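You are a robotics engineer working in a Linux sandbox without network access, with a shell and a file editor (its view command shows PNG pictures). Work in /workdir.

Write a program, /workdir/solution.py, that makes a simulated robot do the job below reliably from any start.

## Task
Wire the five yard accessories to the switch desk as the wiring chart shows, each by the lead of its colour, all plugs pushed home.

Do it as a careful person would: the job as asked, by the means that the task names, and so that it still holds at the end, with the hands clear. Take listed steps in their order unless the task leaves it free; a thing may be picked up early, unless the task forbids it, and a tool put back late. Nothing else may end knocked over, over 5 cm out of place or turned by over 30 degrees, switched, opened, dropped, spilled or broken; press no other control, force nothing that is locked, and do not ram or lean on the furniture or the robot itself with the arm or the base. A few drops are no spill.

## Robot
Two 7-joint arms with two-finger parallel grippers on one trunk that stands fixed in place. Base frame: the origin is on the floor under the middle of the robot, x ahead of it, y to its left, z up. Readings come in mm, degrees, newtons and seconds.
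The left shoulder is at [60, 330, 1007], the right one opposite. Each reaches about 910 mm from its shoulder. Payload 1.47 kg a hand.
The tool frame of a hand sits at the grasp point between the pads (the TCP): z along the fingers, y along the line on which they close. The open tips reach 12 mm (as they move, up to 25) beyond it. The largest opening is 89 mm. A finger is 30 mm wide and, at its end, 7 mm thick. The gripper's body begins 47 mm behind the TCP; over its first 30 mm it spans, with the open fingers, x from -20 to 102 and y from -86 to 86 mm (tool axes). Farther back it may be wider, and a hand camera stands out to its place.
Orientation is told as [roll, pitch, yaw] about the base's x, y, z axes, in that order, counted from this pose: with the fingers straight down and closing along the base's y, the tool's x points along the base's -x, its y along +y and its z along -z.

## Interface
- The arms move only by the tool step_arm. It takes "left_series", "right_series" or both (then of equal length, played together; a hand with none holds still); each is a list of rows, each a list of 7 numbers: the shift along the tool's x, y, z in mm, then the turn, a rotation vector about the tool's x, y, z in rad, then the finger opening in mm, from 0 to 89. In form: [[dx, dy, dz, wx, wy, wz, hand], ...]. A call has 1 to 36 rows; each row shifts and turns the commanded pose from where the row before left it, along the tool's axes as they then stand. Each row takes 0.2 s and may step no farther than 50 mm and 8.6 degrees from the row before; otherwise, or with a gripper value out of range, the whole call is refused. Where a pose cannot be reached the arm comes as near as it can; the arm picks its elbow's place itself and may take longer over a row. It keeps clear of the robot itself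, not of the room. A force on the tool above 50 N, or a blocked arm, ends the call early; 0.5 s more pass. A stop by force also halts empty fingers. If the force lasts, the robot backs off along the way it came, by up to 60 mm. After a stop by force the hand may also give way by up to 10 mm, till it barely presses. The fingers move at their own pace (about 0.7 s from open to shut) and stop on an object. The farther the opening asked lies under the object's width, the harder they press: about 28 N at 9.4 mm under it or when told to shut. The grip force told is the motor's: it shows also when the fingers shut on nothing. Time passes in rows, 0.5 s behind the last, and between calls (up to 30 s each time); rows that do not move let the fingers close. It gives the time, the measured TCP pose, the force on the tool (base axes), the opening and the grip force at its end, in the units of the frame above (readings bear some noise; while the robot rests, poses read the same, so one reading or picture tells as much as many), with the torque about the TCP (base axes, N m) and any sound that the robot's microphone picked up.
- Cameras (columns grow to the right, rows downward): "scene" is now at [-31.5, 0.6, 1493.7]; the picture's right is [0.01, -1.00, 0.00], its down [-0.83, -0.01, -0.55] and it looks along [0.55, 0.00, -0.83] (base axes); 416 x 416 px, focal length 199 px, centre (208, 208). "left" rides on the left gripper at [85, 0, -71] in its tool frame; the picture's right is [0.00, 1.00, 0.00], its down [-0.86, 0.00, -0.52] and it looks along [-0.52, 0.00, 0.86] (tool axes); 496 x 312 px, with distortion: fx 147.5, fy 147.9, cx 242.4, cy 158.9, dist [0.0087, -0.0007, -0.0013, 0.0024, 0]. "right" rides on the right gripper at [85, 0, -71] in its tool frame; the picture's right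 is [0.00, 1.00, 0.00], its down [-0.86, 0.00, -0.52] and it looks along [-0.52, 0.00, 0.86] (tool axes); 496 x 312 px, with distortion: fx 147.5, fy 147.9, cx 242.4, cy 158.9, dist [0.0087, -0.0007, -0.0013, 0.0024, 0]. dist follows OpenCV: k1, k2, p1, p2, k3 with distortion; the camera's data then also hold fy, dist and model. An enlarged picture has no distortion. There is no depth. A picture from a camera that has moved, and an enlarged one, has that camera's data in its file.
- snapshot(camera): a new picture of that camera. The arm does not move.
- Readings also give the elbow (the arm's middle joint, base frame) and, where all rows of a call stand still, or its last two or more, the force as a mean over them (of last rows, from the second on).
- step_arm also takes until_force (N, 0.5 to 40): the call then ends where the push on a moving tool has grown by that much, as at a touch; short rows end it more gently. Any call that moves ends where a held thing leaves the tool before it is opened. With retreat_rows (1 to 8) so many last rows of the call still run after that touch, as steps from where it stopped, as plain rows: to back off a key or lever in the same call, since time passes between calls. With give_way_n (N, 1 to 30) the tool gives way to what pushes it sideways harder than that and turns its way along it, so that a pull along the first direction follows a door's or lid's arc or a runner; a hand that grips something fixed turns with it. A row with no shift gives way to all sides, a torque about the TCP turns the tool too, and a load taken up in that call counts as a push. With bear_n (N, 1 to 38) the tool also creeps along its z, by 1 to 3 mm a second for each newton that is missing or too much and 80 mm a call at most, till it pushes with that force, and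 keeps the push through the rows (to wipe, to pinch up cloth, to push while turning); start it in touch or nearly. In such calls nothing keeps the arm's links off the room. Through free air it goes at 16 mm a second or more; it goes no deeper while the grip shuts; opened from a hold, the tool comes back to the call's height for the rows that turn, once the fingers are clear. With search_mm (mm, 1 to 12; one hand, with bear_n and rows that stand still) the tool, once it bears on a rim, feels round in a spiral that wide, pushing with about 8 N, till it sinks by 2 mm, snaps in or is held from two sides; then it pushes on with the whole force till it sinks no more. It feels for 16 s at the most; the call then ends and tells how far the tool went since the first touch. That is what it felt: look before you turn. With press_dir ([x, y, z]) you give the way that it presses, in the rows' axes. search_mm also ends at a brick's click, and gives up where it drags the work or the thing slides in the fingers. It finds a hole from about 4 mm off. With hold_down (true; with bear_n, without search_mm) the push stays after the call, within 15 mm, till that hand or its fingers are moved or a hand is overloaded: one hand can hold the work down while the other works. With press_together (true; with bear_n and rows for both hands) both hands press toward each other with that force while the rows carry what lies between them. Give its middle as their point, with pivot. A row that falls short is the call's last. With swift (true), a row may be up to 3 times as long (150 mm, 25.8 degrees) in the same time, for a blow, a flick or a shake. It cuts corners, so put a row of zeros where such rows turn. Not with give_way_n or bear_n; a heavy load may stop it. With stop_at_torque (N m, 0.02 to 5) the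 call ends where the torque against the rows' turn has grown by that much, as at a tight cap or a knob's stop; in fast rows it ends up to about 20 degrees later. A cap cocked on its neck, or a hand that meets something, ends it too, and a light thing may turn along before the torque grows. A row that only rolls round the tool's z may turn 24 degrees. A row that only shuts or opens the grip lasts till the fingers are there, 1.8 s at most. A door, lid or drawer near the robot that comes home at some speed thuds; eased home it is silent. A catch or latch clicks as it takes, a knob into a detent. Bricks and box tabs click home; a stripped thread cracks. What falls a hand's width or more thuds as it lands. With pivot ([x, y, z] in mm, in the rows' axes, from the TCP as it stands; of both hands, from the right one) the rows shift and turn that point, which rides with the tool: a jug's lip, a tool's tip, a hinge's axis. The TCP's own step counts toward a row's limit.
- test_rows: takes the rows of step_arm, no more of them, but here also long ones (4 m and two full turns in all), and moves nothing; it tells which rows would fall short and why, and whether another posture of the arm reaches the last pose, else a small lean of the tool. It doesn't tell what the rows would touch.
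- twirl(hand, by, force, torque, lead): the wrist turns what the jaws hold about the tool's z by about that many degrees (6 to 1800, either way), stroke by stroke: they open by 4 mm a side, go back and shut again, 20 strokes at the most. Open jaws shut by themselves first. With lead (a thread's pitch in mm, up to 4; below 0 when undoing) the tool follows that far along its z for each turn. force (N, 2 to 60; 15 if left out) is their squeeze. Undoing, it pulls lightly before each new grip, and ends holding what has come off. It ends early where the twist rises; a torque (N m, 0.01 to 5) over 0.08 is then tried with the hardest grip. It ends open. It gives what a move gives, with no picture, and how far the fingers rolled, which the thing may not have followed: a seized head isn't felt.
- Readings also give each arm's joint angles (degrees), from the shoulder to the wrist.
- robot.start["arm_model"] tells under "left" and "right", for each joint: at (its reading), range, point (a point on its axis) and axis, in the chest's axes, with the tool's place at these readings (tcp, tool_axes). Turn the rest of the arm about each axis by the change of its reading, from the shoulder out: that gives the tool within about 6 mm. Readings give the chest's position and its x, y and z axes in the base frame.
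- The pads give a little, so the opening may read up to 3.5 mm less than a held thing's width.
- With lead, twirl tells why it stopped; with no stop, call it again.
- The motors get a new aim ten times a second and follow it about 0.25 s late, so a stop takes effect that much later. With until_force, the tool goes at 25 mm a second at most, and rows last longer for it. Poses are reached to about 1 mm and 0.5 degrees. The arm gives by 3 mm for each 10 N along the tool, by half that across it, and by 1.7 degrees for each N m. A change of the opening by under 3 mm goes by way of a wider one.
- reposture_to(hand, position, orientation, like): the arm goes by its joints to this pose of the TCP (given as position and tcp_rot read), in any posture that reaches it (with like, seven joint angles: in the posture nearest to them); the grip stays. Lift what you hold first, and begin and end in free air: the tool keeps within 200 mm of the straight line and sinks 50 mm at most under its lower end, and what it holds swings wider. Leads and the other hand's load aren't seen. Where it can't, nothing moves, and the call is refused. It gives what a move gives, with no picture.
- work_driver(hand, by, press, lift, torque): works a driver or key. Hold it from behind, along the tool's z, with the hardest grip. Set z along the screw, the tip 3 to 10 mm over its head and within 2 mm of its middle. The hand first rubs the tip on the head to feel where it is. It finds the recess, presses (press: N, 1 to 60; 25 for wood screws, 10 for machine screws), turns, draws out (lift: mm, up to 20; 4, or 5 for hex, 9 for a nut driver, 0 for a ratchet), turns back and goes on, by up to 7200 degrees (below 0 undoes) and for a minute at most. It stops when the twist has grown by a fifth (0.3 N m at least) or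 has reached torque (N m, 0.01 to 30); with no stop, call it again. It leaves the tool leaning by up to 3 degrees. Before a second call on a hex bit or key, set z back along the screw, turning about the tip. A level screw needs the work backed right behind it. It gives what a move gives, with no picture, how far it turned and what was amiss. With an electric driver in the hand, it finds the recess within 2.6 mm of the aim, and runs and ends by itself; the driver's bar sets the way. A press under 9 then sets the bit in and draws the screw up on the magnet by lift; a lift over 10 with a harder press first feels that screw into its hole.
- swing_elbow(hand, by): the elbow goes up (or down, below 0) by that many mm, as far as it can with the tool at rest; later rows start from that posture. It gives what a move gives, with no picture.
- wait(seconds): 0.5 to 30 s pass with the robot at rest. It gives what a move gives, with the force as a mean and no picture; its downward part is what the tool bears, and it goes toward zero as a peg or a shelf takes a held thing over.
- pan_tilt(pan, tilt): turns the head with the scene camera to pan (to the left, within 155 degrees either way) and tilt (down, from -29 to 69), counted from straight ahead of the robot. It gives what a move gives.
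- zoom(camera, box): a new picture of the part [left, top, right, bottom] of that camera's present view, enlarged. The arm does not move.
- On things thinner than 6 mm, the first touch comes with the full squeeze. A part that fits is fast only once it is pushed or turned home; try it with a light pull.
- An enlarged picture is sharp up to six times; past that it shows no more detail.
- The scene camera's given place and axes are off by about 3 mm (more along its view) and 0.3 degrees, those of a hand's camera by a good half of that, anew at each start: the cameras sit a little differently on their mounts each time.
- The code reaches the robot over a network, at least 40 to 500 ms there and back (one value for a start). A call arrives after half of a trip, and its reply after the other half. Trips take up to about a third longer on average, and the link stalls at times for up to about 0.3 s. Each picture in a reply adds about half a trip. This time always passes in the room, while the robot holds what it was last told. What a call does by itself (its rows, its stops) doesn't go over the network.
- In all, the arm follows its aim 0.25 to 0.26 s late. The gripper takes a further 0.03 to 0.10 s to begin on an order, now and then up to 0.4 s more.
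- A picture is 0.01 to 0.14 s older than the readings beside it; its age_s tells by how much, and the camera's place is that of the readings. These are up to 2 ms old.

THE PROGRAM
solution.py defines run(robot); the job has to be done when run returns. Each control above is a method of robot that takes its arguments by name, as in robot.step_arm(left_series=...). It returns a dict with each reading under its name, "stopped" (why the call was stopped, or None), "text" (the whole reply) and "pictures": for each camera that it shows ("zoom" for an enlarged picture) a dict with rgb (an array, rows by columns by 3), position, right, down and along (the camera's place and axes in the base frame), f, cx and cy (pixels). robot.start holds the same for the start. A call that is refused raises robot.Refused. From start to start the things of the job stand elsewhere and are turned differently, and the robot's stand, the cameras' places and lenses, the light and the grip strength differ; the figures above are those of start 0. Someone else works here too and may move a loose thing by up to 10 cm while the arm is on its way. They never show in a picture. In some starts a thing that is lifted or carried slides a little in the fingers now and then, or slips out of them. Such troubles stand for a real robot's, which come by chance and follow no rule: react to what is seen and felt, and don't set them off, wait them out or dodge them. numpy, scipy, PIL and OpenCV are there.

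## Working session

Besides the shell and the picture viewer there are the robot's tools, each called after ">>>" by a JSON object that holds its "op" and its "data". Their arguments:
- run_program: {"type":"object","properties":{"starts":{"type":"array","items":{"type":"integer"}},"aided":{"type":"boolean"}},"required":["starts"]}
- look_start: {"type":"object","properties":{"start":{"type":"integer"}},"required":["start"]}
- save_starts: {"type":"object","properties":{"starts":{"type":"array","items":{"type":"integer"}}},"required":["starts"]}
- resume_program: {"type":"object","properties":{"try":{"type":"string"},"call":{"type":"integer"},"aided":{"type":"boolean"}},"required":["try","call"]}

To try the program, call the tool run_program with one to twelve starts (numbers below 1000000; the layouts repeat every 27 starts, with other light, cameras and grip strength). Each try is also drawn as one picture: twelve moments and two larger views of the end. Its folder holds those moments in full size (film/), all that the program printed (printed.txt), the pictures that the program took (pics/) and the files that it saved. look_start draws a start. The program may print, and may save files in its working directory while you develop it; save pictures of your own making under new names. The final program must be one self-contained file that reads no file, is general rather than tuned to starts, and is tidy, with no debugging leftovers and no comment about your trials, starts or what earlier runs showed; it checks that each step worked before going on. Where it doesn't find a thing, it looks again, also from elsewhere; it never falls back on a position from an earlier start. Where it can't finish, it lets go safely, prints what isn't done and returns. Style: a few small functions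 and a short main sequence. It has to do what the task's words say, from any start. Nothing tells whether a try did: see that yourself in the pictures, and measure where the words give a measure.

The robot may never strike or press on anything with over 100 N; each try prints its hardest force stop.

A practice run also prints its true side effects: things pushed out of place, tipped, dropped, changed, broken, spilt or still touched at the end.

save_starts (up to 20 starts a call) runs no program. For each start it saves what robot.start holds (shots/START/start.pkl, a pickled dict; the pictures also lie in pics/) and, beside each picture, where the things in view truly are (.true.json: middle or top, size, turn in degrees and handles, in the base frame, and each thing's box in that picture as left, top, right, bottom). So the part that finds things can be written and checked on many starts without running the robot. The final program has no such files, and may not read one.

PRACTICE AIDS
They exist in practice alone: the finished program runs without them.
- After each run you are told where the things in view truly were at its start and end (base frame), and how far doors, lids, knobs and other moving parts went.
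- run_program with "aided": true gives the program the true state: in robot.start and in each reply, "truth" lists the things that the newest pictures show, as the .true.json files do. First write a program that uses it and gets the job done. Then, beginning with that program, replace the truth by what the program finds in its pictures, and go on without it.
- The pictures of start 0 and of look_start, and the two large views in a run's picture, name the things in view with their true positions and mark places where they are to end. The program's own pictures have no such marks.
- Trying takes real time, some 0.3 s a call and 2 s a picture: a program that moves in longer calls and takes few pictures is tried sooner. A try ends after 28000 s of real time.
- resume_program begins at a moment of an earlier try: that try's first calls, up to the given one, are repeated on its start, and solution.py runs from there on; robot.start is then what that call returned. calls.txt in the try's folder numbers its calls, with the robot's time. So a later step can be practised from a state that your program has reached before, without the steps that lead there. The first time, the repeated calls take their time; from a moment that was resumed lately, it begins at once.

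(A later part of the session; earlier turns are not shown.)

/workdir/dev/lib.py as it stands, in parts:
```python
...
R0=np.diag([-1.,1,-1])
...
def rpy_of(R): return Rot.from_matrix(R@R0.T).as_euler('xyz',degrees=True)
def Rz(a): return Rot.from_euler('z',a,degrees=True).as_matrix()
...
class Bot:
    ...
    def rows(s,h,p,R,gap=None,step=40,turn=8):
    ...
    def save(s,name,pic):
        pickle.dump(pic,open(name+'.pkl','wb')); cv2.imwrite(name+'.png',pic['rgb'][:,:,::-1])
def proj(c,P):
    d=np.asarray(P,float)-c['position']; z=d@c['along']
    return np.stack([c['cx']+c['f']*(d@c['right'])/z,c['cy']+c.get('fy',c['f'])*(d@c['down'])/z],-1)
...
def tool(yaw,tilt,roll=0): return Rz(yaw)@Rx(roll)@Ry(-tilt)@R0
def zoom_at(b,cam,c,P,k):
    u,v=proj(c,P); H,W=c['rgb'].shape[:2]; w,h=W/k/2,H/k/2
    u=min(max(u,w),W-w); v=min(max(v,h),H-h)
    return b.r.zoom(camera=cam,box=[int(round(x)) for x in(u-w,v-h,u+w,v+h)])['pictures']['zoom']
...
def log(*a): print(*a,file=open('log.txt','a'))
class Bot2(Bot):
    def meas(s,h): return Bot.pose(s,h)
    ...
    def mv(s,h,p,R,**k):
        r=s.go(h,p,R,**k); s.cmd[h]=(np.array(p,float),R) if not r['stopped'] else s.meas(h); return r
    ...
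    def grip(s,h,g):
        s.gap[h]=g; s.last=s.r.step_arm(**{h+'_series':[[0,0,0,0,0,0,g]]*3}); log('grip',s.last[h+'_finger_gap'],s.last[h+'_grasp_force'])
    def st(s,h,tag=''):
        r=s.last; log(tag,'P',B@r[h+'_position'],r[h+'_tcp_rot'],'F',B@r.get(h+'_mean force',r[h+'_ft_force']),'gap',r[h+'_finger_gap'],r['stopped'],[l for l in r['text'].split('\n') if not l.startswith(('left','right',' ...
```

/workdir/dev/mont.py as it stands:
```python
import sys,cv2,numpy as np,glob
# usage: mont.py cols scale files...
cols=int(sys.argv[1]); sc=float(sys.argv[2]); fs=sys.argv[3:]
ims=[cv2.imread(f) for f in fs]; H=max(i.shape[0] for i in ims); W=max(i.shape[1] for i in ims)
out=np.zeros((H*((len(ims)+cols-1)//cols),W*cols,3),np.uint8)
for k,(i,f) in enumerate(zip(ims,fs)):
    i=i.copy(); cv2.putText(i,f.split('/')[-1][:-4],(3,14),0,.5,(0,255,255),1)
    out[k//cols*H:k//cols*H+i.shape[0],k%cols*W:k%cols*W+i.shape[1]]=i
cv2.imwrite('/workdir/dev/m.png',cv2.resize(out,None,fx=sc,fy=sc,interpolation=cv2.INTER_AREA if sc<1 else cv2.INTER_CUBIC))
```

View /workdir/dev/m.png

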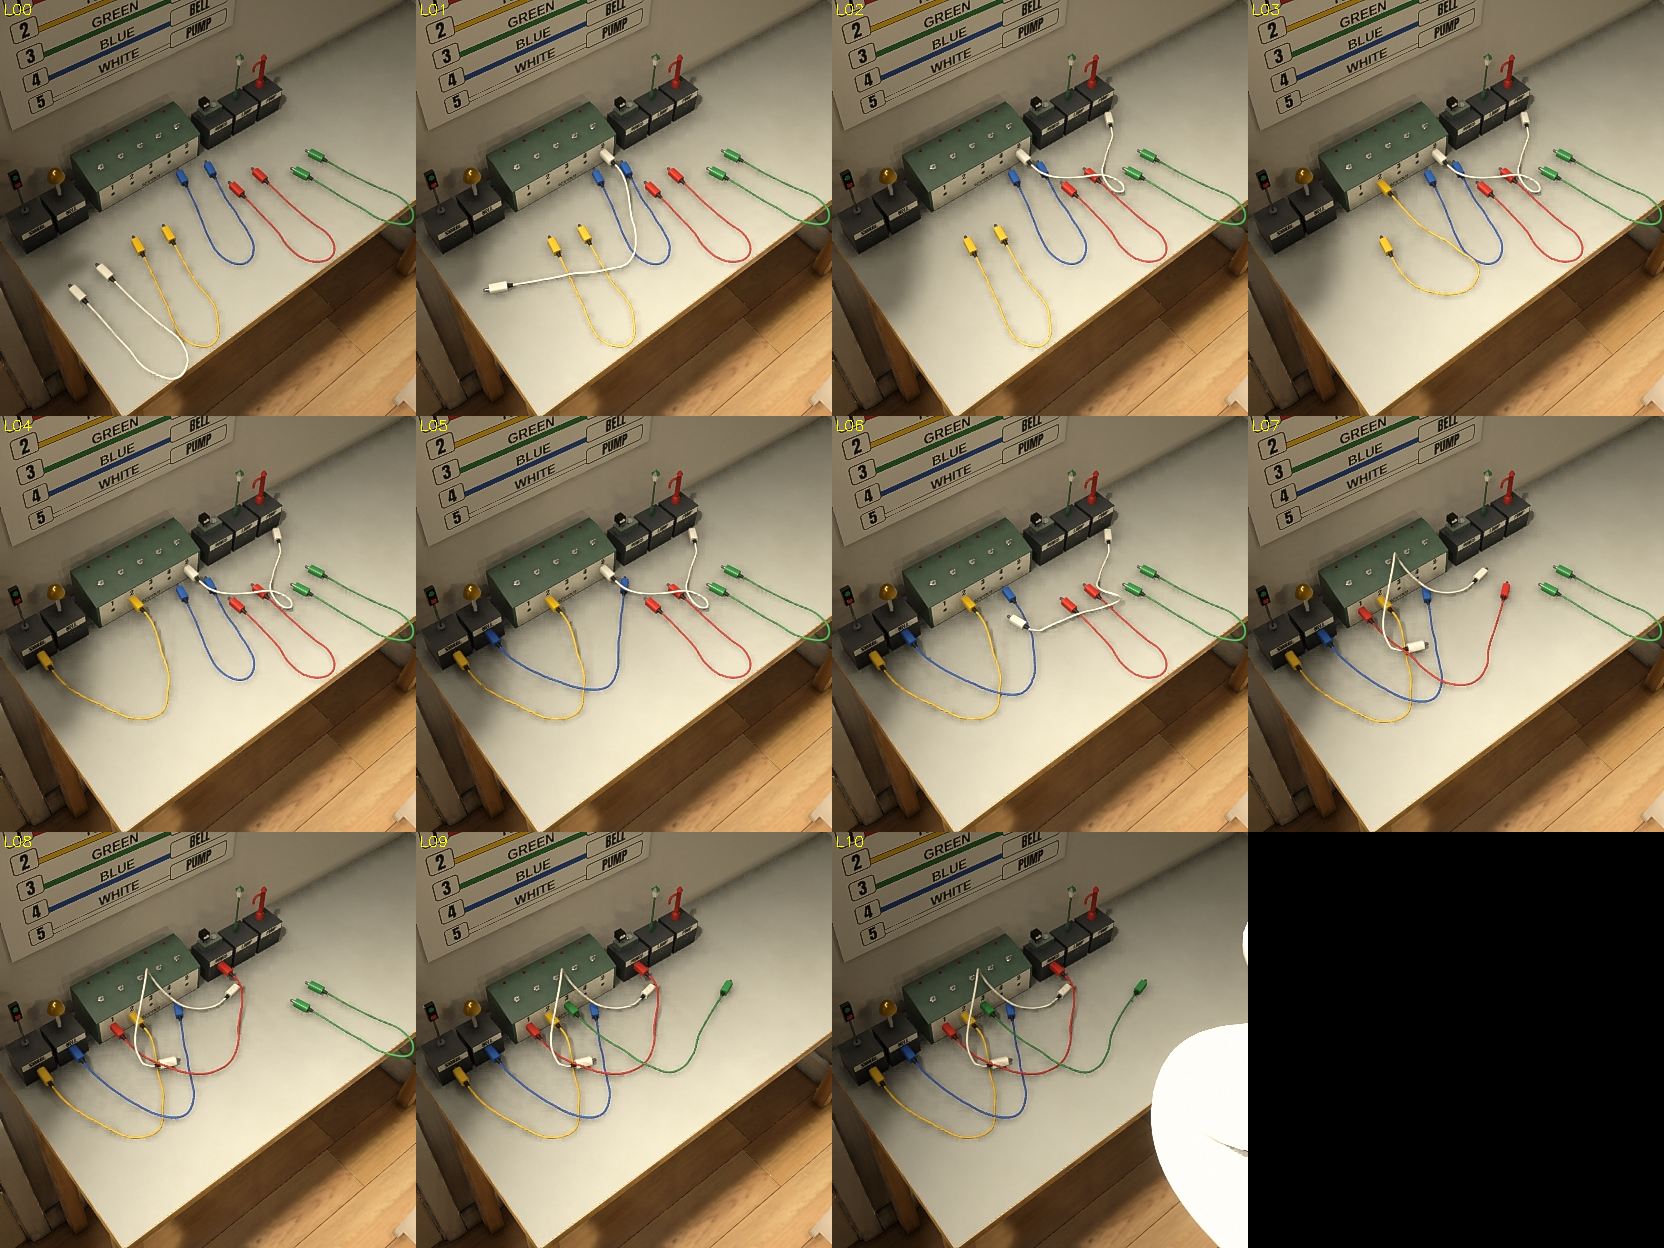

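```bash
cd /workdir/dev; python3 - <<'E'
from lib import *
import json
for s in range(14):
    seen={}
    for c in ('scene','left','right'):
        for t in json.load(open(f'../shots/{s}/pics/000_{c}.true.json'))['things']: seen[(t['name'],tuple(t['centre']))]=t
    off={3:[-35,106,0],12:[0,70,0]}.get(s,[0,0,0])
    o=[]
    for col in('white','yellow','blue','red','green'):
        ps=sorted([((np.array(t['centre'])-off)@S,508-(np.array(t['centre'])-off)@N,t['yaw']-135) for t in seen.values() if t['name']==col+' plug'])
        o.append(col[0]+' '+' '.join(f'{a:3.0f},{b:3.0f}' for a,b,c in ps)+f' {ps[0][2]:+3.0f}')
    print(f'{s:2}',' | '.join(o))
E
grep -v None ../runs/009_start0/log.txt | grep '^go' | cut -c1-300
cd ..; cat dev/lib.py > solution.py; cat >> solution.py <<'E'
def run(robot):
    b=Bot2(robot)
    b.mv('left',[230,330,1080.],tool(20,0))
    p,R=np.array([400,-420,1000.]),tool(45,0); b.mv('right',p,R0)
    b.last=robot.reposture_to(hand='right',position=list(p),orientation=list(rpy_of(R)),like=[20,0,0,100,0,70,140]); b.cmd['right']=(p,R)
    for h,ss in(('left',(123,183,259,487)),('right',(487,547,607))):
      for s_ in ss:
        for t in (0,7,15):
            if h=='right' and t==0: continue
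            R=tool(45,t); T=N*470+S*s_+Z*(760+25*np.cos(np.radians(t))+15*np.sin(np.radians(t))+2)
            if t==(0 if h=='left' else 7): b.mv(h,T+Z*60-N*20,R,gap=13)
            b.mv(h,T,R)
            b.last=b.r.step_arm(**{h+'_series':[[*(R.T@N*2),0,0,0,13]]*18},until_force=4)
            p,Rm=b.meas(h); log(h,s_,t,'finger gap to face',round(508-(p@N+15*np.cos(np.radians(t))+25*np.sin(np.radians(t))),1),B@p,B@b.last[h+'_ft_force'],B@b.last[h+'_ft_torque']*1000,b.last[h+'_joint angles'])
            b.cmd[h]=(p,R); b.mv(h,T,R)
        b.mv(h,T+Z*60-N*20,R)
      if h=='left': b.mv('left',[230,330,1080.],tool(20,0))
E
```

```text
 0 w 122,108 173,101  +7 | y 240, 94 291,105 -12 | b 380, 24 431, 39 -16 | r 438,100 489,101  -1 | g 550,140 600,127 +16
 1 w 213, 43 263, 29 +16 | y 250,124 301,121  +4 | b 354, 96 395, 53 +24 | r 462, 63 513, 73  -9 | g 557,135 605,153 -21
 2 w 207,133 258,144 -12 | y 247, 70 298, 75  -5 | b 373, 84 425, 83  +2 | r 465, 60 517, 65  -6 | g 585,105 635, 87 +21
 3 w 123, 61 174, 68  -8 | y 216,101 267, 88 +13 | b 364, 49 415, 41  +9 | r 464, 46 509, 71 -30 | g 570, 27 619, 44 -19
 4 w 133, 88 185, 83  +5 | y 221, 32 272, 23 +12 | b 315, 74 366, 77  +2 | r 437, 47 489, 46  +2 | g 589, 83 641, 89  -8
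 5 w 113,119 165,123  -5 | y 232, 37 284, 38  -2 | b 412, 31 464, 33  -2 | r 366,160 417,149 +12 | g 558,110 610,101  +9
 6 w 135,141 185,156 -17 | y 219, 34 270, 43  -9 | b 310, 96 361,108 -14 | r 429, 97 481,105  -9 | g 540, 45 588, 65 -23
 7 w 184, 43 235, 30 +15 | y 223,121 269, 95 +27 | b 310, 23 362, 24  -2 | r 429, 38 481, 31  +8 | g 475,104 518,132 -19
 8 w 200,117 252,109  +7 | y 238, 27 290, 30  -3 | b 332, 55 384, 53  +2 | r 453,128 506,123  +7 | g 576,153 616,121 +38
 9 w 120, 82 166, 59 +23 | y 245, 40 293, 55 -13 | b 346, 84 398, 84  -1 | r 432, 70 484, 65  +5 | g 482,160 535,159  +3
10 w 136,106 182,130 -27 | y 239, 27 291, 29  -2 | b 421, 26 469, 46 -22 | r 438,128 489,116 +15 | g 577, 38 629, 34  +5
11 w 151, 41 202, 28 +14 | y 218, 89 269, 78 +14 | b 327,101 376, 84 +19 | r 446,131 498,135  -3 | g 484, 22 536, 20  +1
12 w 120, 81 165, 53 +18 | y 211, 23 261, 36 -15 | b 297, 40 349, 45  -5 | r 467, 65 518, 60 +13 | g 602, 69 649, 88 -21
13 w 128, 82 180, 83  -2 | y 247,106 299,104  +2 | b 310, 34 360, 49 -17 | r 450, 43 502, 37  +9 | g 563,101 611,121 -24
go left [628.  -53.3 767. ] -> [628.  -53.3 807. ] [0.2, 0.5, -6.9] stopped in row 1 (left hand): the force on the tool passed its limit at 50 N (the readings are from after the stop); the commanded pose is now the measured one F [-0.9, 1.0, 1.2] gap 23.9 J [29.1, 58.0, 8.5, 62.7, -8.2, 60.4, -149.1
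```

>>> {"op": "run_program", "data": {"starts": [2]}}

```text
start 2: the program ran to its end; ended at 125 s after 72 calls; force stops 0; side effects: none; picture: runs/010_start2/film.png
truly, at the start (base frame, mm): red lead middle [576.0, -101.0, 743.0]; red plug middle [646.0, -12.0, 746.0], turned 129.0 degrees; red plug middle [679.0, -52.0, 746.0], turned 129.0 degrees; yellow lead middle [416.0, 44.0, 743.0]; yellow plug middle [484.0, 135.0, 746.0], turned 130.0 degrees; yellow plug middle [517.0, 95.0, 746.0], turned 130.0 degrees; green lead middle [677.0, -241.0, 743.0]; green plug middle [699.0, -129.0, 746.0], turned 156.0 degrees; green plug middle [747.0, -151.0, 746.0], turned 156.0 degrees; blue lead middle [506.0, -62.0, 743.0]; blue plug middle [564.0, 36.0, 746.0], turned 137.0 degrees; blue plug middle [601.0, 0.0, 746.0], turned 137.0 degrees; white lead middle [333.0, 37.0, 742.0]; white plug middle [412.0, 119.0, 746.0], turned 123.0 degrees; white plug middle [440.0, 75.0, 746.0], turned 124.0 degrees; door lever middle [361.0, 519.0, 1021.0], turned to -0.0 degrees (shut 0.0, open 40.0)
truly, at the end (base frame, mm): red lead middle [576.0, -101.0, 743.0]; red plug middle [646.0, -12.0, 746.0], turned 129.0 degrees; red plug middle [679.0, -52.0, 746.0], turned 129.0 degrees; yellow lead middle [416.0, 44.0, 743.0]; yellow plug middle [484.0, 135.0, 746.0], turned 130.0 degrees; yellow plug middle [517.0, 95.0, 746.0], turned 130.0 degrees; green lead middle [677.0, -241.0, 743.0]; green plug middle [699.0, -129.0, 746.0], turned 156.0 degrees; green plug middle [747.0, -151.0, 746.0], turned 156.0 degrees; blue lead middle [506.0, -62.0, 743.0]; blue plug middle [564.0, 36.0, 746.0], turned 137.0 degrees; blue plug middle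 [601.0, 0.0, 746.0], turned 137.0 degrees; white lead middle [333.0, 37.0, 742.0]; white plug middle [412.0, 119.0, 746.0], turned 123.0 degrees; white plug middle [440.0, 75.0, 746.0], turned 124.0 degrees; door lever middle [361.0, 519.0, 1021.0], turned to -0.0 degrees (shut 0.0, open 40.0)
truly, parts that move: door lever turns from 0 (shut) to 40 (open) degrees: -0 at the start, -0 to -0 on the way, -0 at the end
```

```bash
cd /workdir; cd $(ls -d runs/* | tail -1); grep -v '^go' log.txt | cut -c1-200
```

```text
left 123 0 finger gap to face 8.8 [484.2 122.9 787.3] [-1.2 -0.2 -0.2] [-28.3  56.6  50. ] [35.9, 3.3, -24.1, 148.2, 2.7, 28.8, -125.6]
left 123 7 finger gap to face -2.0 [492.1 123.2 789.2] [-0.6 -0.5  0.1] [ 14.1 -14.1  10. ] [36.4, 2.2, -24.4, 150.4, -12.2, 24.2, -112.0]
left 123 15 finger gap to face -1.9 [489.  122.8 789.9] [-0.1 -0.4 -0.1] [ -7.1 -63.6  20. ] [36.6, 1.0, -23.6, 152.2, -33.9, 22.5, -90.9]
left 183 0 finger gap to face -2.1 [495.1 182.9 787.6] [-0.4 -0.2  0. ] [ -0.  -14.1  40. ] [39.6, 12.7, -24.4, 136.3, 9.4, 32.5, -127.2]
left 183 7 finger gap to face -2.2 [492.2 183.6 789. ] [ 0.1  1.4 -0.9] [-14.1  14.1  50. ] [44.0, 11.2, -26.6, 139.6, -2.5, 27.4, -114.9]
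left 183 15 finger gap to face -2.0 [489.  182.2 790. ] [-0.3 -0.1  0.7] [28.3  0.   0. ] [50.1, 10.2, -31.2, 142.4, -20.7, 23.9, -96.7]
left 259 0 finger gap to face -2.0 [495.  260.1 787.5] [-0.3 -0.4 -0.2] [-7.1 -7.1  0. ] [43.5, 23.8, -24.9, 120.8, 15.8, 38.5, -127.0]
left 259 7 finger gap to face -2.2 [492.2 259.  788.8] [-0.4  0.5  0.1] [-28.3  -0.  -30. ] [49.1, 22.5, -28.1, 124.6, 7.2, 32.9, -117.9]
left 259 15 finger gap to face -2.1 [489.2 258.7 790. ] [ 0.2  0.8 -0.3] [-28.3 -42.4  20. ] [56.7, 22.4, -33.4, 127.6, -3.8, 28.4, -105.7]
left 487 0 finger gap to face -1.9 [494.9 487.  787.1] [-1.5 -0.2  0.3] [ -0.  -28.3 -20. ] [34.0, 66.8, -17.0, 44.2, 16.5, 70.9, -113.5]
left 487 7 finger gap to face -2.2 [492.2 487.  789.1] [ 0.  -0.1 -0.5] [-7.1 -7.1 30. ] [38.6, 63.4, -19.8, 51.6, 12.4, 65.3, -110.4]
left 487 15 finger gap to face -2.1 [489.2 486.6 789.2] [-0.7 -0.1  0.9] [ -0.  -56.6  20. ] [44.2, 61.4, -23.7, 58.0, 7.0, 59.8, -105.5]
right 487 7 finger gap to face -2.0 [492.1 485.4 789.3] [-1.9 -0.5 -0.4] [ 28.3 -14.1 -30. ] [26.0, 56.6, 2.3, 62.5, 0.3, 54.3, 161.9]
right 487 15 finger gap to face -2.0 [489.  486.2 790.2] [-0.2  0.8  0.4] [-14.1 -14.1 -30. ] [24.2, 49.9, 3.7, 77.3, 2.7, 38.8, 159.2]
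right 547 7 finger gap to face -1.7 [491.7 547.7 789.4] [-0.4 -0.2 -0.4] [ 21.2 -35.4 -20. ] [22.3, 63.6, 0.6, 49.9, 2.4, 59.9, 156.3]
right 547 15 finger gap to face -1.9 [489.  546.7 790.2] [-0.1 -0.3 -0.4] [-21.2   7.1   0. ] [20.2, 55.0, 2.7, 67.9, 5.5, 43.6, 152.8]
right 607 7 finger gap to face 6.1 [483.9 606.7 788. ] [ 0.3 -0.4 -0.4] [28.3  0.  20. ] [17.9, 77.9, 0.0, 23.7, 3.4, 72.1, 151.8]
right 607 15 finger gap to face -1.9 [489.  607.2 789.2] [-0.6  0.1  0.1] [-14.1  14.1  20. ] [15.2, 62.7, 4.3, 54.0, 4.1, 50.1, 149.1]
```

```bash
cd /workdir; cat dev/lib.py > solution.py; cat >> solution.py <<'E'
PARK={'left':(np.array([230,330,1080.]),tool(20,0)),'right':(np.array([330,-450,1050.]),tool(-20,0))}
def look(b,k):
    c=b.r.snapshot(camera='scene')['pictures']['scene'] if k==0 else b.c
    b.c=c
    u,v=proj(c,N*400+S*450+Z*750); w=c['f']*.45
    r=b.r.zoom(camera='scene',box=[int(u-w),int(v-w),int(u+w),int(v+w)]); z=r['pictures']['zoom']; z['truth']=r['truth']; b.save(f'L{k:02}',z)
    return r['truth']
def run(robot):
    b=Bot2(robot); h='right'
    b.mv('left',*PARK['left']); b.mv(h,*PARK[h])
    robot.pan_tilt(pan=0,tilt=52)
    T=look(b,0); T=T['things'] if isinstance(T,dict) else T
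    L=[t for t in T if t['name']=='white lead'][0]; ps=np.array([t['centre'] for t in T if t['name']=='white plug']); m=ps.mean(0)
    C=np.array(L['corners']); C=C[np.argsort(-np.linalg.norm(C-m,axis=1))[:2]]; A=C.mean(0); a=(m-A)*[1,1,0]; ln=np.linalg.norm(a); a/=ln; yaw=np.degrees(np.arctan2(a[1],a[0])); log(L,ln,yaw)
    R=tool(yaw-90,0); G=np.r_[A[:2],765.5]
    b.mv(h,G+Z*150,R,gap=30); b.mv(h,G+Z*40,R)
    r=b.r.snapshot(camera=h); z=zoom_at(b,h,r['pictures'][h],A,2); b.save('H0',z)
    b.mv(h,G+Z*15,R); b.mv(h,G,R,step=3,until_force=4); b.grip(h,0); b.st(h)
    b.mv(h,G+Z*100+a*20,R,step=15); b.mv(h,G+Z*230+a*60,R,step=15); look(b,1); b.st(h)
    y2=65; a2=Rz(y2)[:,0]; R=tool(y2-90,0); P=N*375+S*720+Z*765.5
    b.mv(h,P+Z*230,R,step=15); b.r.wait(seconds=1); look(b,2)
    for i,t in enumerate(np.radians([15,30,45,60,75,90])):
        b.mv(h,P-a2*(ln+10)*np.sin(t)+Z*((ln-5)*np.cos(t)+4),R,step=10)
    b.grip(h,25); b.mv(h,b.cmd[h][0]+Z*100,R); b.mv(h,*PARK[h]); b.mv(h,[150,-520,1050],PARK[h][1]); look(b,3)
E
```

```text
(no output)
```

>>> {"op": "run_program", "data": {"starts": [2,7,9,8], "aided": true}}

```text
start 2: the program ran to its end; ended at 48 s after 29 calls; force stops 0; side effects: none; picture: runs/011_start2/film.png
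truly, at the start (base frame, mm): red lead middle [576.0, -101.0, 743.0]; red plug middle [646.0, -12.0, 746.0], turned 129.0 degrees; red plug middle [679.0, -52.0, 746.0], turned 129.0 degrees; yellow lead middle [416.0, 44.0, 743.0]; yellow plug middle [484.0, 135.0, 746.0], turned 130.0 degrees; yellow plug middle [517.0, 95.0, 746.0], turned 130.0 degrees; green lead middle [677.0, -241.0, 743.0]; green plug middle [699.0, -129.0, 746.0], turned 156.0 degrees; green plug middle [747.0, -151.0, 746.0], turned 156.0 degrees; blue lead middle [506.0, -62.0, 743.0]; blue plug middle [564.0, 36.0, 746.0], turned 137.0 degrees; blue plug middle [601.0, 0.0, 746.0], turned 137.0 degrees; white lead middle [333.0, 37.0, 742.0]; white plug middle [412.0, 119.0, 746.0], turned 123.0 degrees; white plug middle [440.0, 75.0, 746.0], turned 124.0 degrees; door lever middle [361.0, 519.0, 1021.0], turned to -0.0 degrees (shut 0.0, open 40.0)
truly, at the end (base frame, mm): red lead middle [576.0, -101.0, 743.0]; red plug middle [646.0, -12.0, 746.0], turned 129.0 degrees; red plug middle [679.0, -52.0, 746.0], turned 129.0 degrees; yellow lead middle [419.0, 39.0, 743.0]; yellow plug middle [482.0, 133.0, 746.0], turned 136.0 degrees; yellow plug middle [517.0, 95.0, 746.0], turned 130.0 degrees; green lead middle [677.0, -241.0, 743.0]; green plug middle [699.0, -129.0, 746.0], turned 156.0 degrees; green plug middle [747.0, -151.0, 746.0], turned 156.0 degrees; blue lead middle [506.0, -62.0, 743.0]; blue plug middle [564.0, 36.0, 746.0], turned 137.0 degrees; blue plug middle [601.0, 0.0, 746.0], turned 137.0 degrees; white lead middle [671.0, -326.0, 743.0]; white plug middle [692.0, -215.0, 746.0], turned 141.0 degrees; white plug middle [753.0, -244.0, 746.0], turned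 159.0 degrees; door middle [157.0, 723.0, 999.0], turned to 0.0 degrees (shut 0.0, open 100.0)
truly, parts that move: door lever turns from 0 (shut) to 40 (open) degrees: -0 at the start, -0 to -0 on the way, -0 at the end; door turns from 0 (shut) to 100 (open) degrees: 0 at the start, 0 to 0 on the way, 0 at the end

start 7: the program ran to its end; ended at 54 s after 29 calls; force stops 0; side effects: none; picture: runs/011_start7/film.png
truly, at the start (base frame, mm): red lead middle [588.0, -74.0, 743.0]; red plug middle [635.0, 29.0, 746.0], turned 143.0 degrees; red plug middle [677.0, -3.0, 746.0], turned 143.0 degrees; yellow lead middle [426.0, 3.0, 744.0]; yellow plug middle [431.0, 116.0, 746.0], turned 162.0 degrees; yellow plug middle [482.0, 102.0, 746.0], turned 164.0 degrees; green lead middle [527.0, -123.0, 744.0]; green plug middle [622.0, -50.0, 746.0], turned 116.0 degrees; green plug middle [632.0, -100.0, 747.0], turned 120.0 degrees; blue lead middle [499.0, 30.0, 743.0]; blue plug middle [562.0, 124.0, 746.0], turned 133.0 degrees; blue plug middle [598.0, 86.0, 746.0], turned 133.0 degrees; white lead middle [426.0, 90.0, 743.0]; white plug middle [459.0, 199.0, 746.0], turned 150.0 degrees; white plug middle [504.0, 172.0, 746.0], turned 150.0 degrees; door lever middle [361.0, 519.0, 1021.0], turned to -0.0 degrees (shut 0.0, open 40.0)
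truly, at the end (base frame, mm): red lead middle [588.0, -74.0, 743.0]; red plug middle [635.0, 29.0, 746.0], turned 143.0 degrees; red plug middle [677.0, -3.0, 746.0], turned 143.0 degrees; yellow lead middle [426.0, 2.0, 744.0]; yellow plug middle [431.0, 116.0, 746.0], turned 163.0 degrees; yellow plug middle [482.0, 102.0, 746.0], turned 164.0 degrees; green lead middle [528.0, -123.0, 744.0]; green plug middle [622.0, -50.0, 746.0], turned 116.0 degrees; green plug middle [632.0, -100.0, 747.0], turned 120.0 degrees; blue lead middle [499.0, 30.0, 743.0]; blue plug middle [562.0, 124.0, 746.0], turned 133.0 degrees; blue plug middle [598.0, 86.0, 746.0], turned 133.0 degrees; white lead middle [679.0, -314.0, 743.0]; white plug middle [708.0, -202.0, 746.0], turned 145.0 degrees; white plug middle [751.0, -230.0, 746.0], turned 162.0 degrees; door middle [157.0, 723.0, 999.0], turned to 0.0 degrees (shut 0.0, open 100.0)
truly, parts that move: door lever turns from 0 (shut) to 40 (open) degrees: -0 at the start, -0 to -0 on the way, -0 at the end; door turns from 0 (shut) to 100 (open) degrees: 0 at the start, 0 to 0 on the way, 0 at the end

start 9: the program ran to its end; ended at 51 s after 29 calls; force stops 0; side effects: none; picture: runs/011_start9/film.png
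truly, at the start (base frame, mm): red lead middle [564.0, -97.0, 743.0]; red plug middle [615.0, 4.0, 746.0], turned 140.0 degrees; red plug middle [655.0, -29.0, 746.0], turned 140.0 degrees; yellow lead middle [417.0, 85.0, 743.0]; yellow plug middle [504.0, 158.0, 746.0], turned 122.0 degrees; yellow plug middle [528.0, 113.0, 746.0], turned 117.0 degrees; green lead middle [532.0, -195.0, 742.0]; green plug middle [587.0, -95.0, 747.0], turned 138.0 degrees; green plug middle [625.0, -131.0, 746.0], turned 137.0 degrees; blue lead middle [483.0, -40.0, 743.0]; blue plug middle [545.0, 55.0, 746.0], turned 134.0 degrees; blue plug middle [581.0, 18.0, 746.0], turned 134.0 degrees; white lead middle [370.0, 105.0, 743.0]; white plug middle [386.0, 217.0, 746.0], turned 158.0 degrees; white plug middle [435.0, 200.0, 746.0], turned 156.0 degrees; door lever middle [361.0, 519.0, 1021.0], turned to -0.0 degrees (shut 0.0, open 40.0)
truly, at the end (base frame, mm): red lead middle [564.0, -97.0, 743.0]; red plug middle [615.0, 4.0, 746.0], turned 140.0 degrees; red plug middle [655.0, -29.0, 746.0], turned 140.0 degrees; yellow lead middle [697.0, -319.0, 743.0]; yellow plug middle [750.0, -209.0, 746.0], turned 156.0 degrees; yellow plug middle [750.0, -237.0, 746.0], turned 158.0 degrees; green lead middle [532.0, -195.0, 742.0]; green plug middle [587.0, -95.0, 747.0], turned 138.0 degrees; green plug middle [625.0, -131.0, 746.0], turned 137.0 degrees; blue lead middle [483.0, -40.0, 743.0]; blue plug middle [545.0, 55.0, 746.0], turned 134.0 degrees; blue plug middle [581.0, 18.0, 746.0], turned 134.0 degrees; white lead middle [366.0, 105.0, 743.0]; white plug middle [387.0, 221.0, 746.0], turned 155.0 degrees; white plug middle [435.0, 191.0, 746.0], turned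 158.0 degrees; door middle [157.0, 723.0, 999.0], turned to 0.0 degrees (shut 0.0, open 100.0)
truly, parts that move: door lever turns from 0 (shut) to 40 (open) degrees: -0 at the start, -0 to -0 on the way, -0 at the end; door turns from 0 (shut) to 100 (open) degrees: 0 at the start, 0 to 0 on the way, 0 at the end

start 8: the program ran to its end; ended at 48 s after 29 calls; force stops 0; side effects: none; picture: runs/011_start8/film.png
truly, at the start (base frame, mm): red lead middle [541.0, -156.0, 743.0]; red plug middle [589.0, -52.0, 746.0], turned 142.0 degrees; red plug middle [630.0, -85.0, 746.0], turned 142.0 degrees; yellow lead middle [442.0, 80.0, 743.0]; yellow plug middle [508.0, 172.0, 746.0], turned 132.0 degrees; yellow plug middle [543.0, 133.0, 746.0], turned 132.0 degrees; green lead middle [671.0, -269.0, 743.0]; green plug middle [658.0, -156.0, 746.0], turned 173.0 degrees; green plug middle [709.0, -162.0, 746.0], turned 173.0 degrees; blue lead middle [499.0, -13.0, 743.0]; blue plug middle [555.0, 86.0, 746.0], turned 137.0 degrees; blue plug middle [593.0, 50.0, 746.0], turned 137.0 degrees; white lead middle [372.0, 31.0, 743.0]; white plug middle [418.0, 135.0, 746.0], turned 142.0 degrees; white plug middle [460.0, 104.0, 746.0], turned 141.0 degrees; door lever middle [361.0, 519.0, 1021.0], turned to -0.0 degrees (shut 0.0, open 40.0)
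truly, at the end (base frame, mm): red lead middle [541.0, -156.0, 743.0]; red plug middle [589.0, -52.0, 746.0], turned 142.0 degrees; red plug middle [630.0, -85.0, 746.0], turned 142.0 degrees; yellow lead middle [439.0, 81.0, 743.0]; yellow plug middle [508.0, 172.0, 746.0], turned 132.0 degrees; yellow plug middle [541.0, 132.0, 746.0], turned 127.0 degrees; green lead middle [671.0, -269.0, 743.0]; green plug middle [658.0, -156.0, 746.0], turned 173.0 degrees; green plug middle [709.0, -162.0, 746.0], turned 173.0 degrees; blue lead middle [499.0, -13.0, 743.0]; blue plug middle [555.0, 86.0, 746.0], turned 137.0 degrees; blue plug middle [593.0, 50.0, 746.0], turned 137.0 degrees; white lead middle [671.0, -328.0, 743.0]; white plug middle [685.0, -216.0, 746.0], turned 144.0 degrees; white plug middle [749.0, -241.0, 746.0], turned 163.0 degrees; door middle [157.0, 723.0, 999.0], turned to 0.0 degrees (shut 0.0, open 100.0)
truly, parts that move: door lever turns from 0 (shut) to 40 (open) degrees: -0 at the start, -0 to -0 on the way, -0 at the end; door turns from 0 (shut) to 100 (open) degrees: 0 at the start, 0 to 0 on the way, 0 at the end
```

```bash
cd /workdir; grep -h -v '^go' runs/011*/log.txt | cut -c1-220; python3 dev/mont.py 5 .8 $(for s in 2 7 9 8; do for f in L00 H0 L01 L02 L03; do echo runs/011_start$s/$f.png; done; done)
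```

```text
{'name': 'white lead', 'centre': [333.0, 37.0, 742.0], 'corners': [[283.0, -17.0, 741.0], [422.0, 63.0, 746.0], [394.0, 107.0, 746.0], [262.0, 12.0, 741.0]], 'top_z': 746.0} 182.92758129926716 32.95164878177665
grip 1.9 28.2
 P [190.9 194.5 765.5] [0.0, 0.1, -57.0] F [ 0.   0.1 -0. ] gap 1.9 None []
 P [250.2 208.  995. ] [-0.1, 0.0, -57.0] F [-1.   0.4  0.2] gap 1.5 None []
grip 24.8 0.0
{'name': 'white lead', 'centre': [426.0, 90.0, 743.0], 'corners': [[374.0, 35.0, 744.0], [406.0, 19.0, 745.0], [493.0, 154.0, 746.0], [449.0, 180.0, 747.0]], 'top_z': 747.0} 183.01502670545935 60.002716020768624
grip 3.3 9.1
 P [296.3 257.1 768.2] [-0.1, 0.0, -30.0] F [ 0.1 -0.1  0.1] gap 3.3 None []
 P [352.1 240.1 994.7] [0.0, 0.0, -30.1] F [-0.1  0.7 -0.6] gap 3.3 None []
grip 25.4 0.0
{'name': 'white lead', 'centre': [372.0, 31.0, 743.0], 'corners': [[316.0, -18.0, 742.0], [346.0, -37.0, 742.0], [447.0, 87.0, 746.0], [405.0, 118.0, 746.0]], 'top_z': 746.0} 182.40888136272312 53.69550287742477
grip 2.7 28.0
 P [213.3 253.5 765.1] [0.0, 0.0, -36.1] F [-0. -0. -0.] gap 2.7 None []
 P [273.7 245.9 993.4] [-0.1, 0.1, -36.1] F [-0.3 -0.3 -1. ] gap 2.7 None []
grip 24.8 0.1
{'name': 'white lead', 'centre': [370.0, 105.0, 743.0], 'corners': [[330.0, 41.0, 742.0], [364.0, 32.0, 742.0], [426.0, 181.0, 746.0], [378.0, 197.0, 746.0]], 'top_z': 746.0} 183.34734794918631 69.73655755815685
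grip 2.3 28.1
 P [272.6 218.3 767.7] [0.4, -0.1, -20.3] F [ 0.8 -0.4  3.1] gap 2.3 None []
 P [326.9 193.8 997.3] [0.1, 0.0, -20.3] F [-0.3  0.  -1. ] gap 2.2 None []
grip 24.8 0.0
```

View /workdir/dev/m.png

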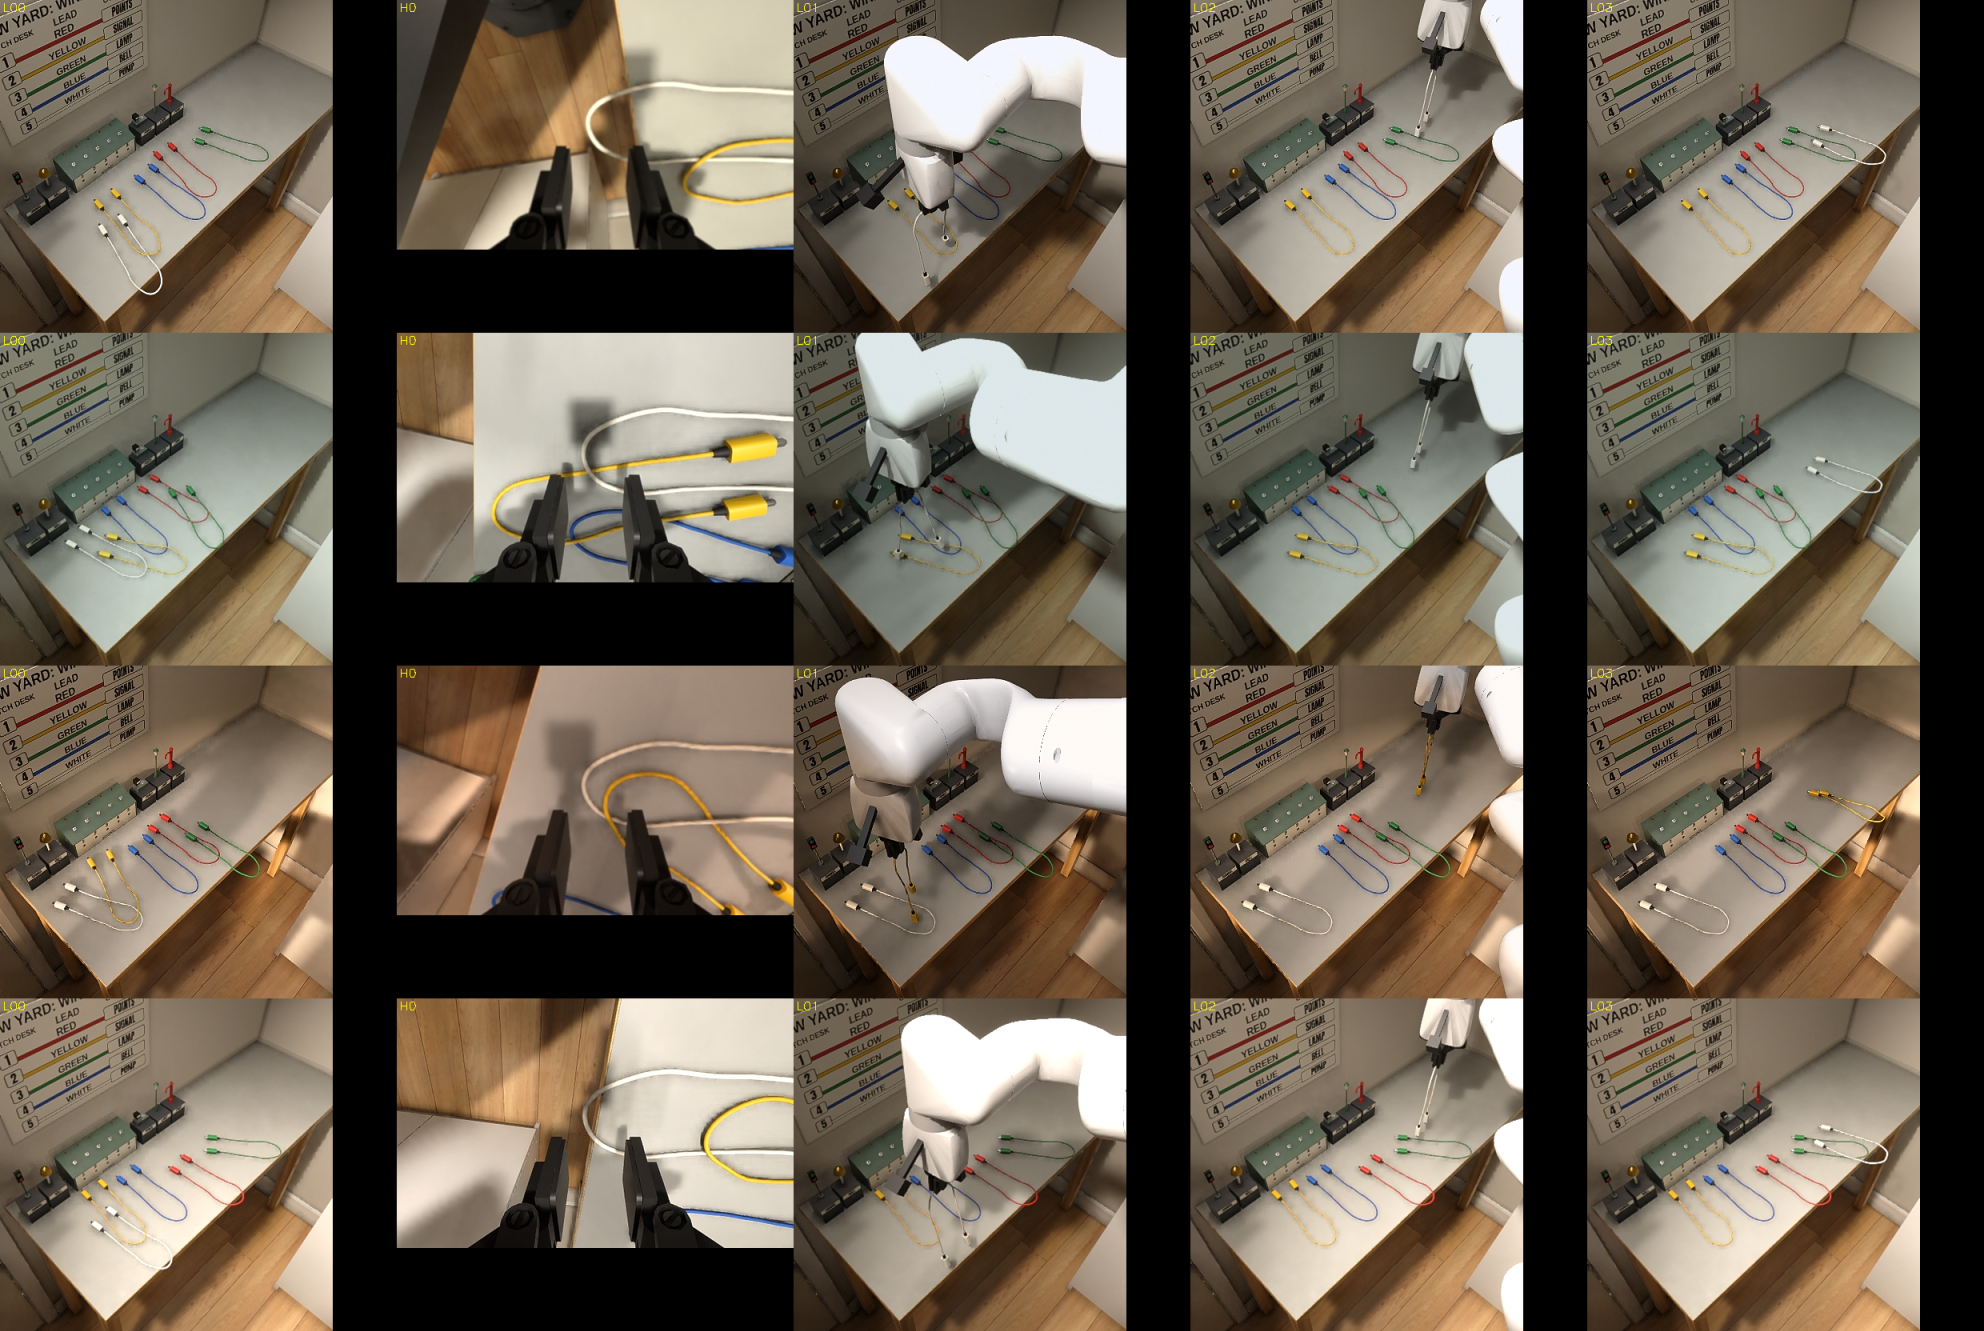

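```bash
cd /workdir; cat dev/lib.py > solution.py; cat >> solution.py <<'E'
def test(b,h,poses):
    p0,R0_=b.meas(h); rows=[]
    for p,R in poses:
        rows.append([*map(float,R0_.T@(p-p0)),*map(float,Rot.from_matrix(R0_.T@R).as_rotvec()),22]); p0,R0_=p,R
    return b.r.test_rows(**{h+'_series':rows})
def run(robot):
    b=Bot2(robot); h='right'
    b.mv('left',[230,330,1080.],tool(20,0))
    p=N*300+S*550+Z*900; b.mv(h,p,tool(-20,10))
    for br in('neg','pos'):
        if br=='pos':
            b.last=robot.reposture_to(hand=h,position=list(p),orientation=list(rpy_of(tool(60,10))),like=[20,20,0,100,0,70,140])
        log(br,b.last[h+'_joint angles'])
        for s_ in (259,335,411,487,547,607):
            o=[]
            for t in (10,15,20):
                x=''
                for roll in (-30,-15,0,15,30):
                    R=tool(45,t,roll); T=N*505+S*s_+Z*768-R@[-12,0,20]
                    r=test(b,h,[(T-N*50+Z*30,R),(T,R)])
                    if (t,roll)==(15,0) and s_ in(335,607): log({k:v for k,v in r.items()})
                    x+='.' if 'short' in r['text'] and 'no row' not in r['text'].lower() else '#'
                o.append(x)
            log(s_,o)
        for s_,d in ((450,100),(600,100),(700,130)):
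            x=''
            for yaw in range(-90,91,10):
                R=tool(45+yaw,15); T=N*(510-d)+S*s_+Z*746-R@[-12,0,20]
                r=test(b,h,[(T+Z*80,R),(T,R)])
                x+='.' if 'short' in r['text'] and 'no row' not in r['text'].lower() else '#'
            log(s_,d,x)
    b.mv(h,N*450+S*607+Z*830,tool(45,15,20)); log(b.last['text'][:0],b.last[h+'_joint angles'],b.last[h+'_elbow'])
E
```

```text
(no output)
```

>>> {"op": "run_program", "data": {"starts": [2]}}

```text
start 2: the program ran to its end; ended at 35 s after 298 calls; force stops 0; side effects: none; picture: runs/012_start2/film.png
truly, at the start (base frame, mm): red lead middle [576.0, -101.0, 743.0]; red plug middle [646.0, -12.0, 746.0], turned 129.0 degrees; red plug middle [679.0, -52.0, 746.0], turned 129.0 degrees; yellow lead middle [416.0, 44.0, 743.0]; yellow plug middle [484.0, 135.0, 746.0], turned 130.0 degrees; yellow plug middle [517.0, 95.0, 746.0], turned 130.0 degrees; green lead middle [677.0, -241.0, 743.0]; green plug middle [699.0, -129.0, 746.0], turned 156.0 degrees; green plug middle [747.0, -151.0, 746.0], turned 156.0 degrees; blue lead middle [506.0, -62.0, 743.0]; blue plug middle [564.0, 36.0, 746.0], turned 137.0 degrees; blue plug middle [601.0, 0.0, 746.0], turned 137.0 degrees; white lead middle [333.0, 37.0, 742.0]; white plug middle [412.0, 119.0, 746.0], turned 123.0 degrees; white plug middle [440.0, 75.0, 746.0], turned 124.0 degrees; door lever middle [361.0, 519.0, 1021.0], turned to -0.0 degrees (shut 0.0, open 40.0)
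truly, at the end (base frame, mm): red lead middle [576.0, -101.0, 743.0]; red plug middle [646.0, -12.0, 746.0], turned 129.0 degrees; red plug middle [679.0, -52.0, 746.0], turned 129.0 degrees; yellow lead middle [416.0, 44.0, 743.0]; yellow plug middle [484.0, 135.0, 746.0], turned 130.0 degrees; yellow plug middle [517.0, 95.0, 746.0], turned 130.0 degrees; green lead middle [677.0, -241.0, 743.0]; green plug middle [699.0, -129.0, 746.0], turned 156.0 degrees; green plug middle [747.0, -151.0, 746.0], turned 156.0 degrees; blue lead middle [506.0, -62.0, 743.0]; blue plug middle [564.0, 36.0, 746.0], turned 137.0 degrees; blue plug middle [601.0, 0.0, 746.0], turned 137.0 degrees; white lead middle [333.0, 37.0, 742.0]; white plug middle [412.0, 119.0, 746.0], turned 123.0 degrees; white plug middle [440.0, 75.0, 746.0], turned 124.0 degrees; door lever middle [361.0, 519.0, 1021.0], turned to -0.0 degrees (shut 0.0, open 40.0)
truly, parts that move: door lever turns from 0 (shut) to 40 (open) degrees: -0 at the start, -0 to -0 on the way, -0 at the end
```

```bash
cd /workdir; cd $(ls -d runs/* | tail -1); grep -v '^go' log.txt | cut -c1-700
```

```text
neg [45.3, 18.1, -29.8, 110.3, 4.2, 45.8, -145.5]
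259 ['#####', '#####', '#####']
{'stopped': None, 'text': 'every row is in reach', 'every row is in reach': '', 'pictures': {}}
335 ['#####', '#####', '#####']
411 ['#####', '#####', '#####']
487 ['###..', '####.', '####.']
547 ['##...', '###..', '###..']
{'stopped': None, 'text': 'right hand would fall short: row 1, 2 (row 1: joint 7 at its end (1 is at the shoulder); short by 9.0 mm and 3.0 degrees; another posture of the arm reaches the last pose)', 'right hand would fall short': 'row 1, 2 (row 1: joint 7 at its end (1 is at the shoulder); short by 9.0 mm and 3.0 degrees; another posture of the arm reaches the last pose)', 'pictures': {}}
607 ['#....', '##...', '##...']
450 100 ###########........
600 100 ##########.........
700 130 ########...........
pos [31.0, 17.6, -19.0, 108.8, 17.1, 48.8, 122.7]
259 ['#####', '#####', '#####']
{'stopped': None, 'text': 'every row is in reach', 'every row is in reach': '', 'pictures': {}}
335 ['#####', '#####', '#####']
411 ['#####', '#####', '#####']
487 ['#####', '#####', '#####']
547 ['####.', '####.', '#####']
{'stopped': None, 'text': 'every row is in reach', 'every row is in reach': '', 'pictures': {}}
607 ['###..', '###..', '####.']
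450 100 .....##############
600 100 ....##############.
700 130 ...############....
 [27.9, 51.2, -2.2, 62.6, 13.5, 88.1, 80.9] [294.7, -209.3, 1147.0]
```

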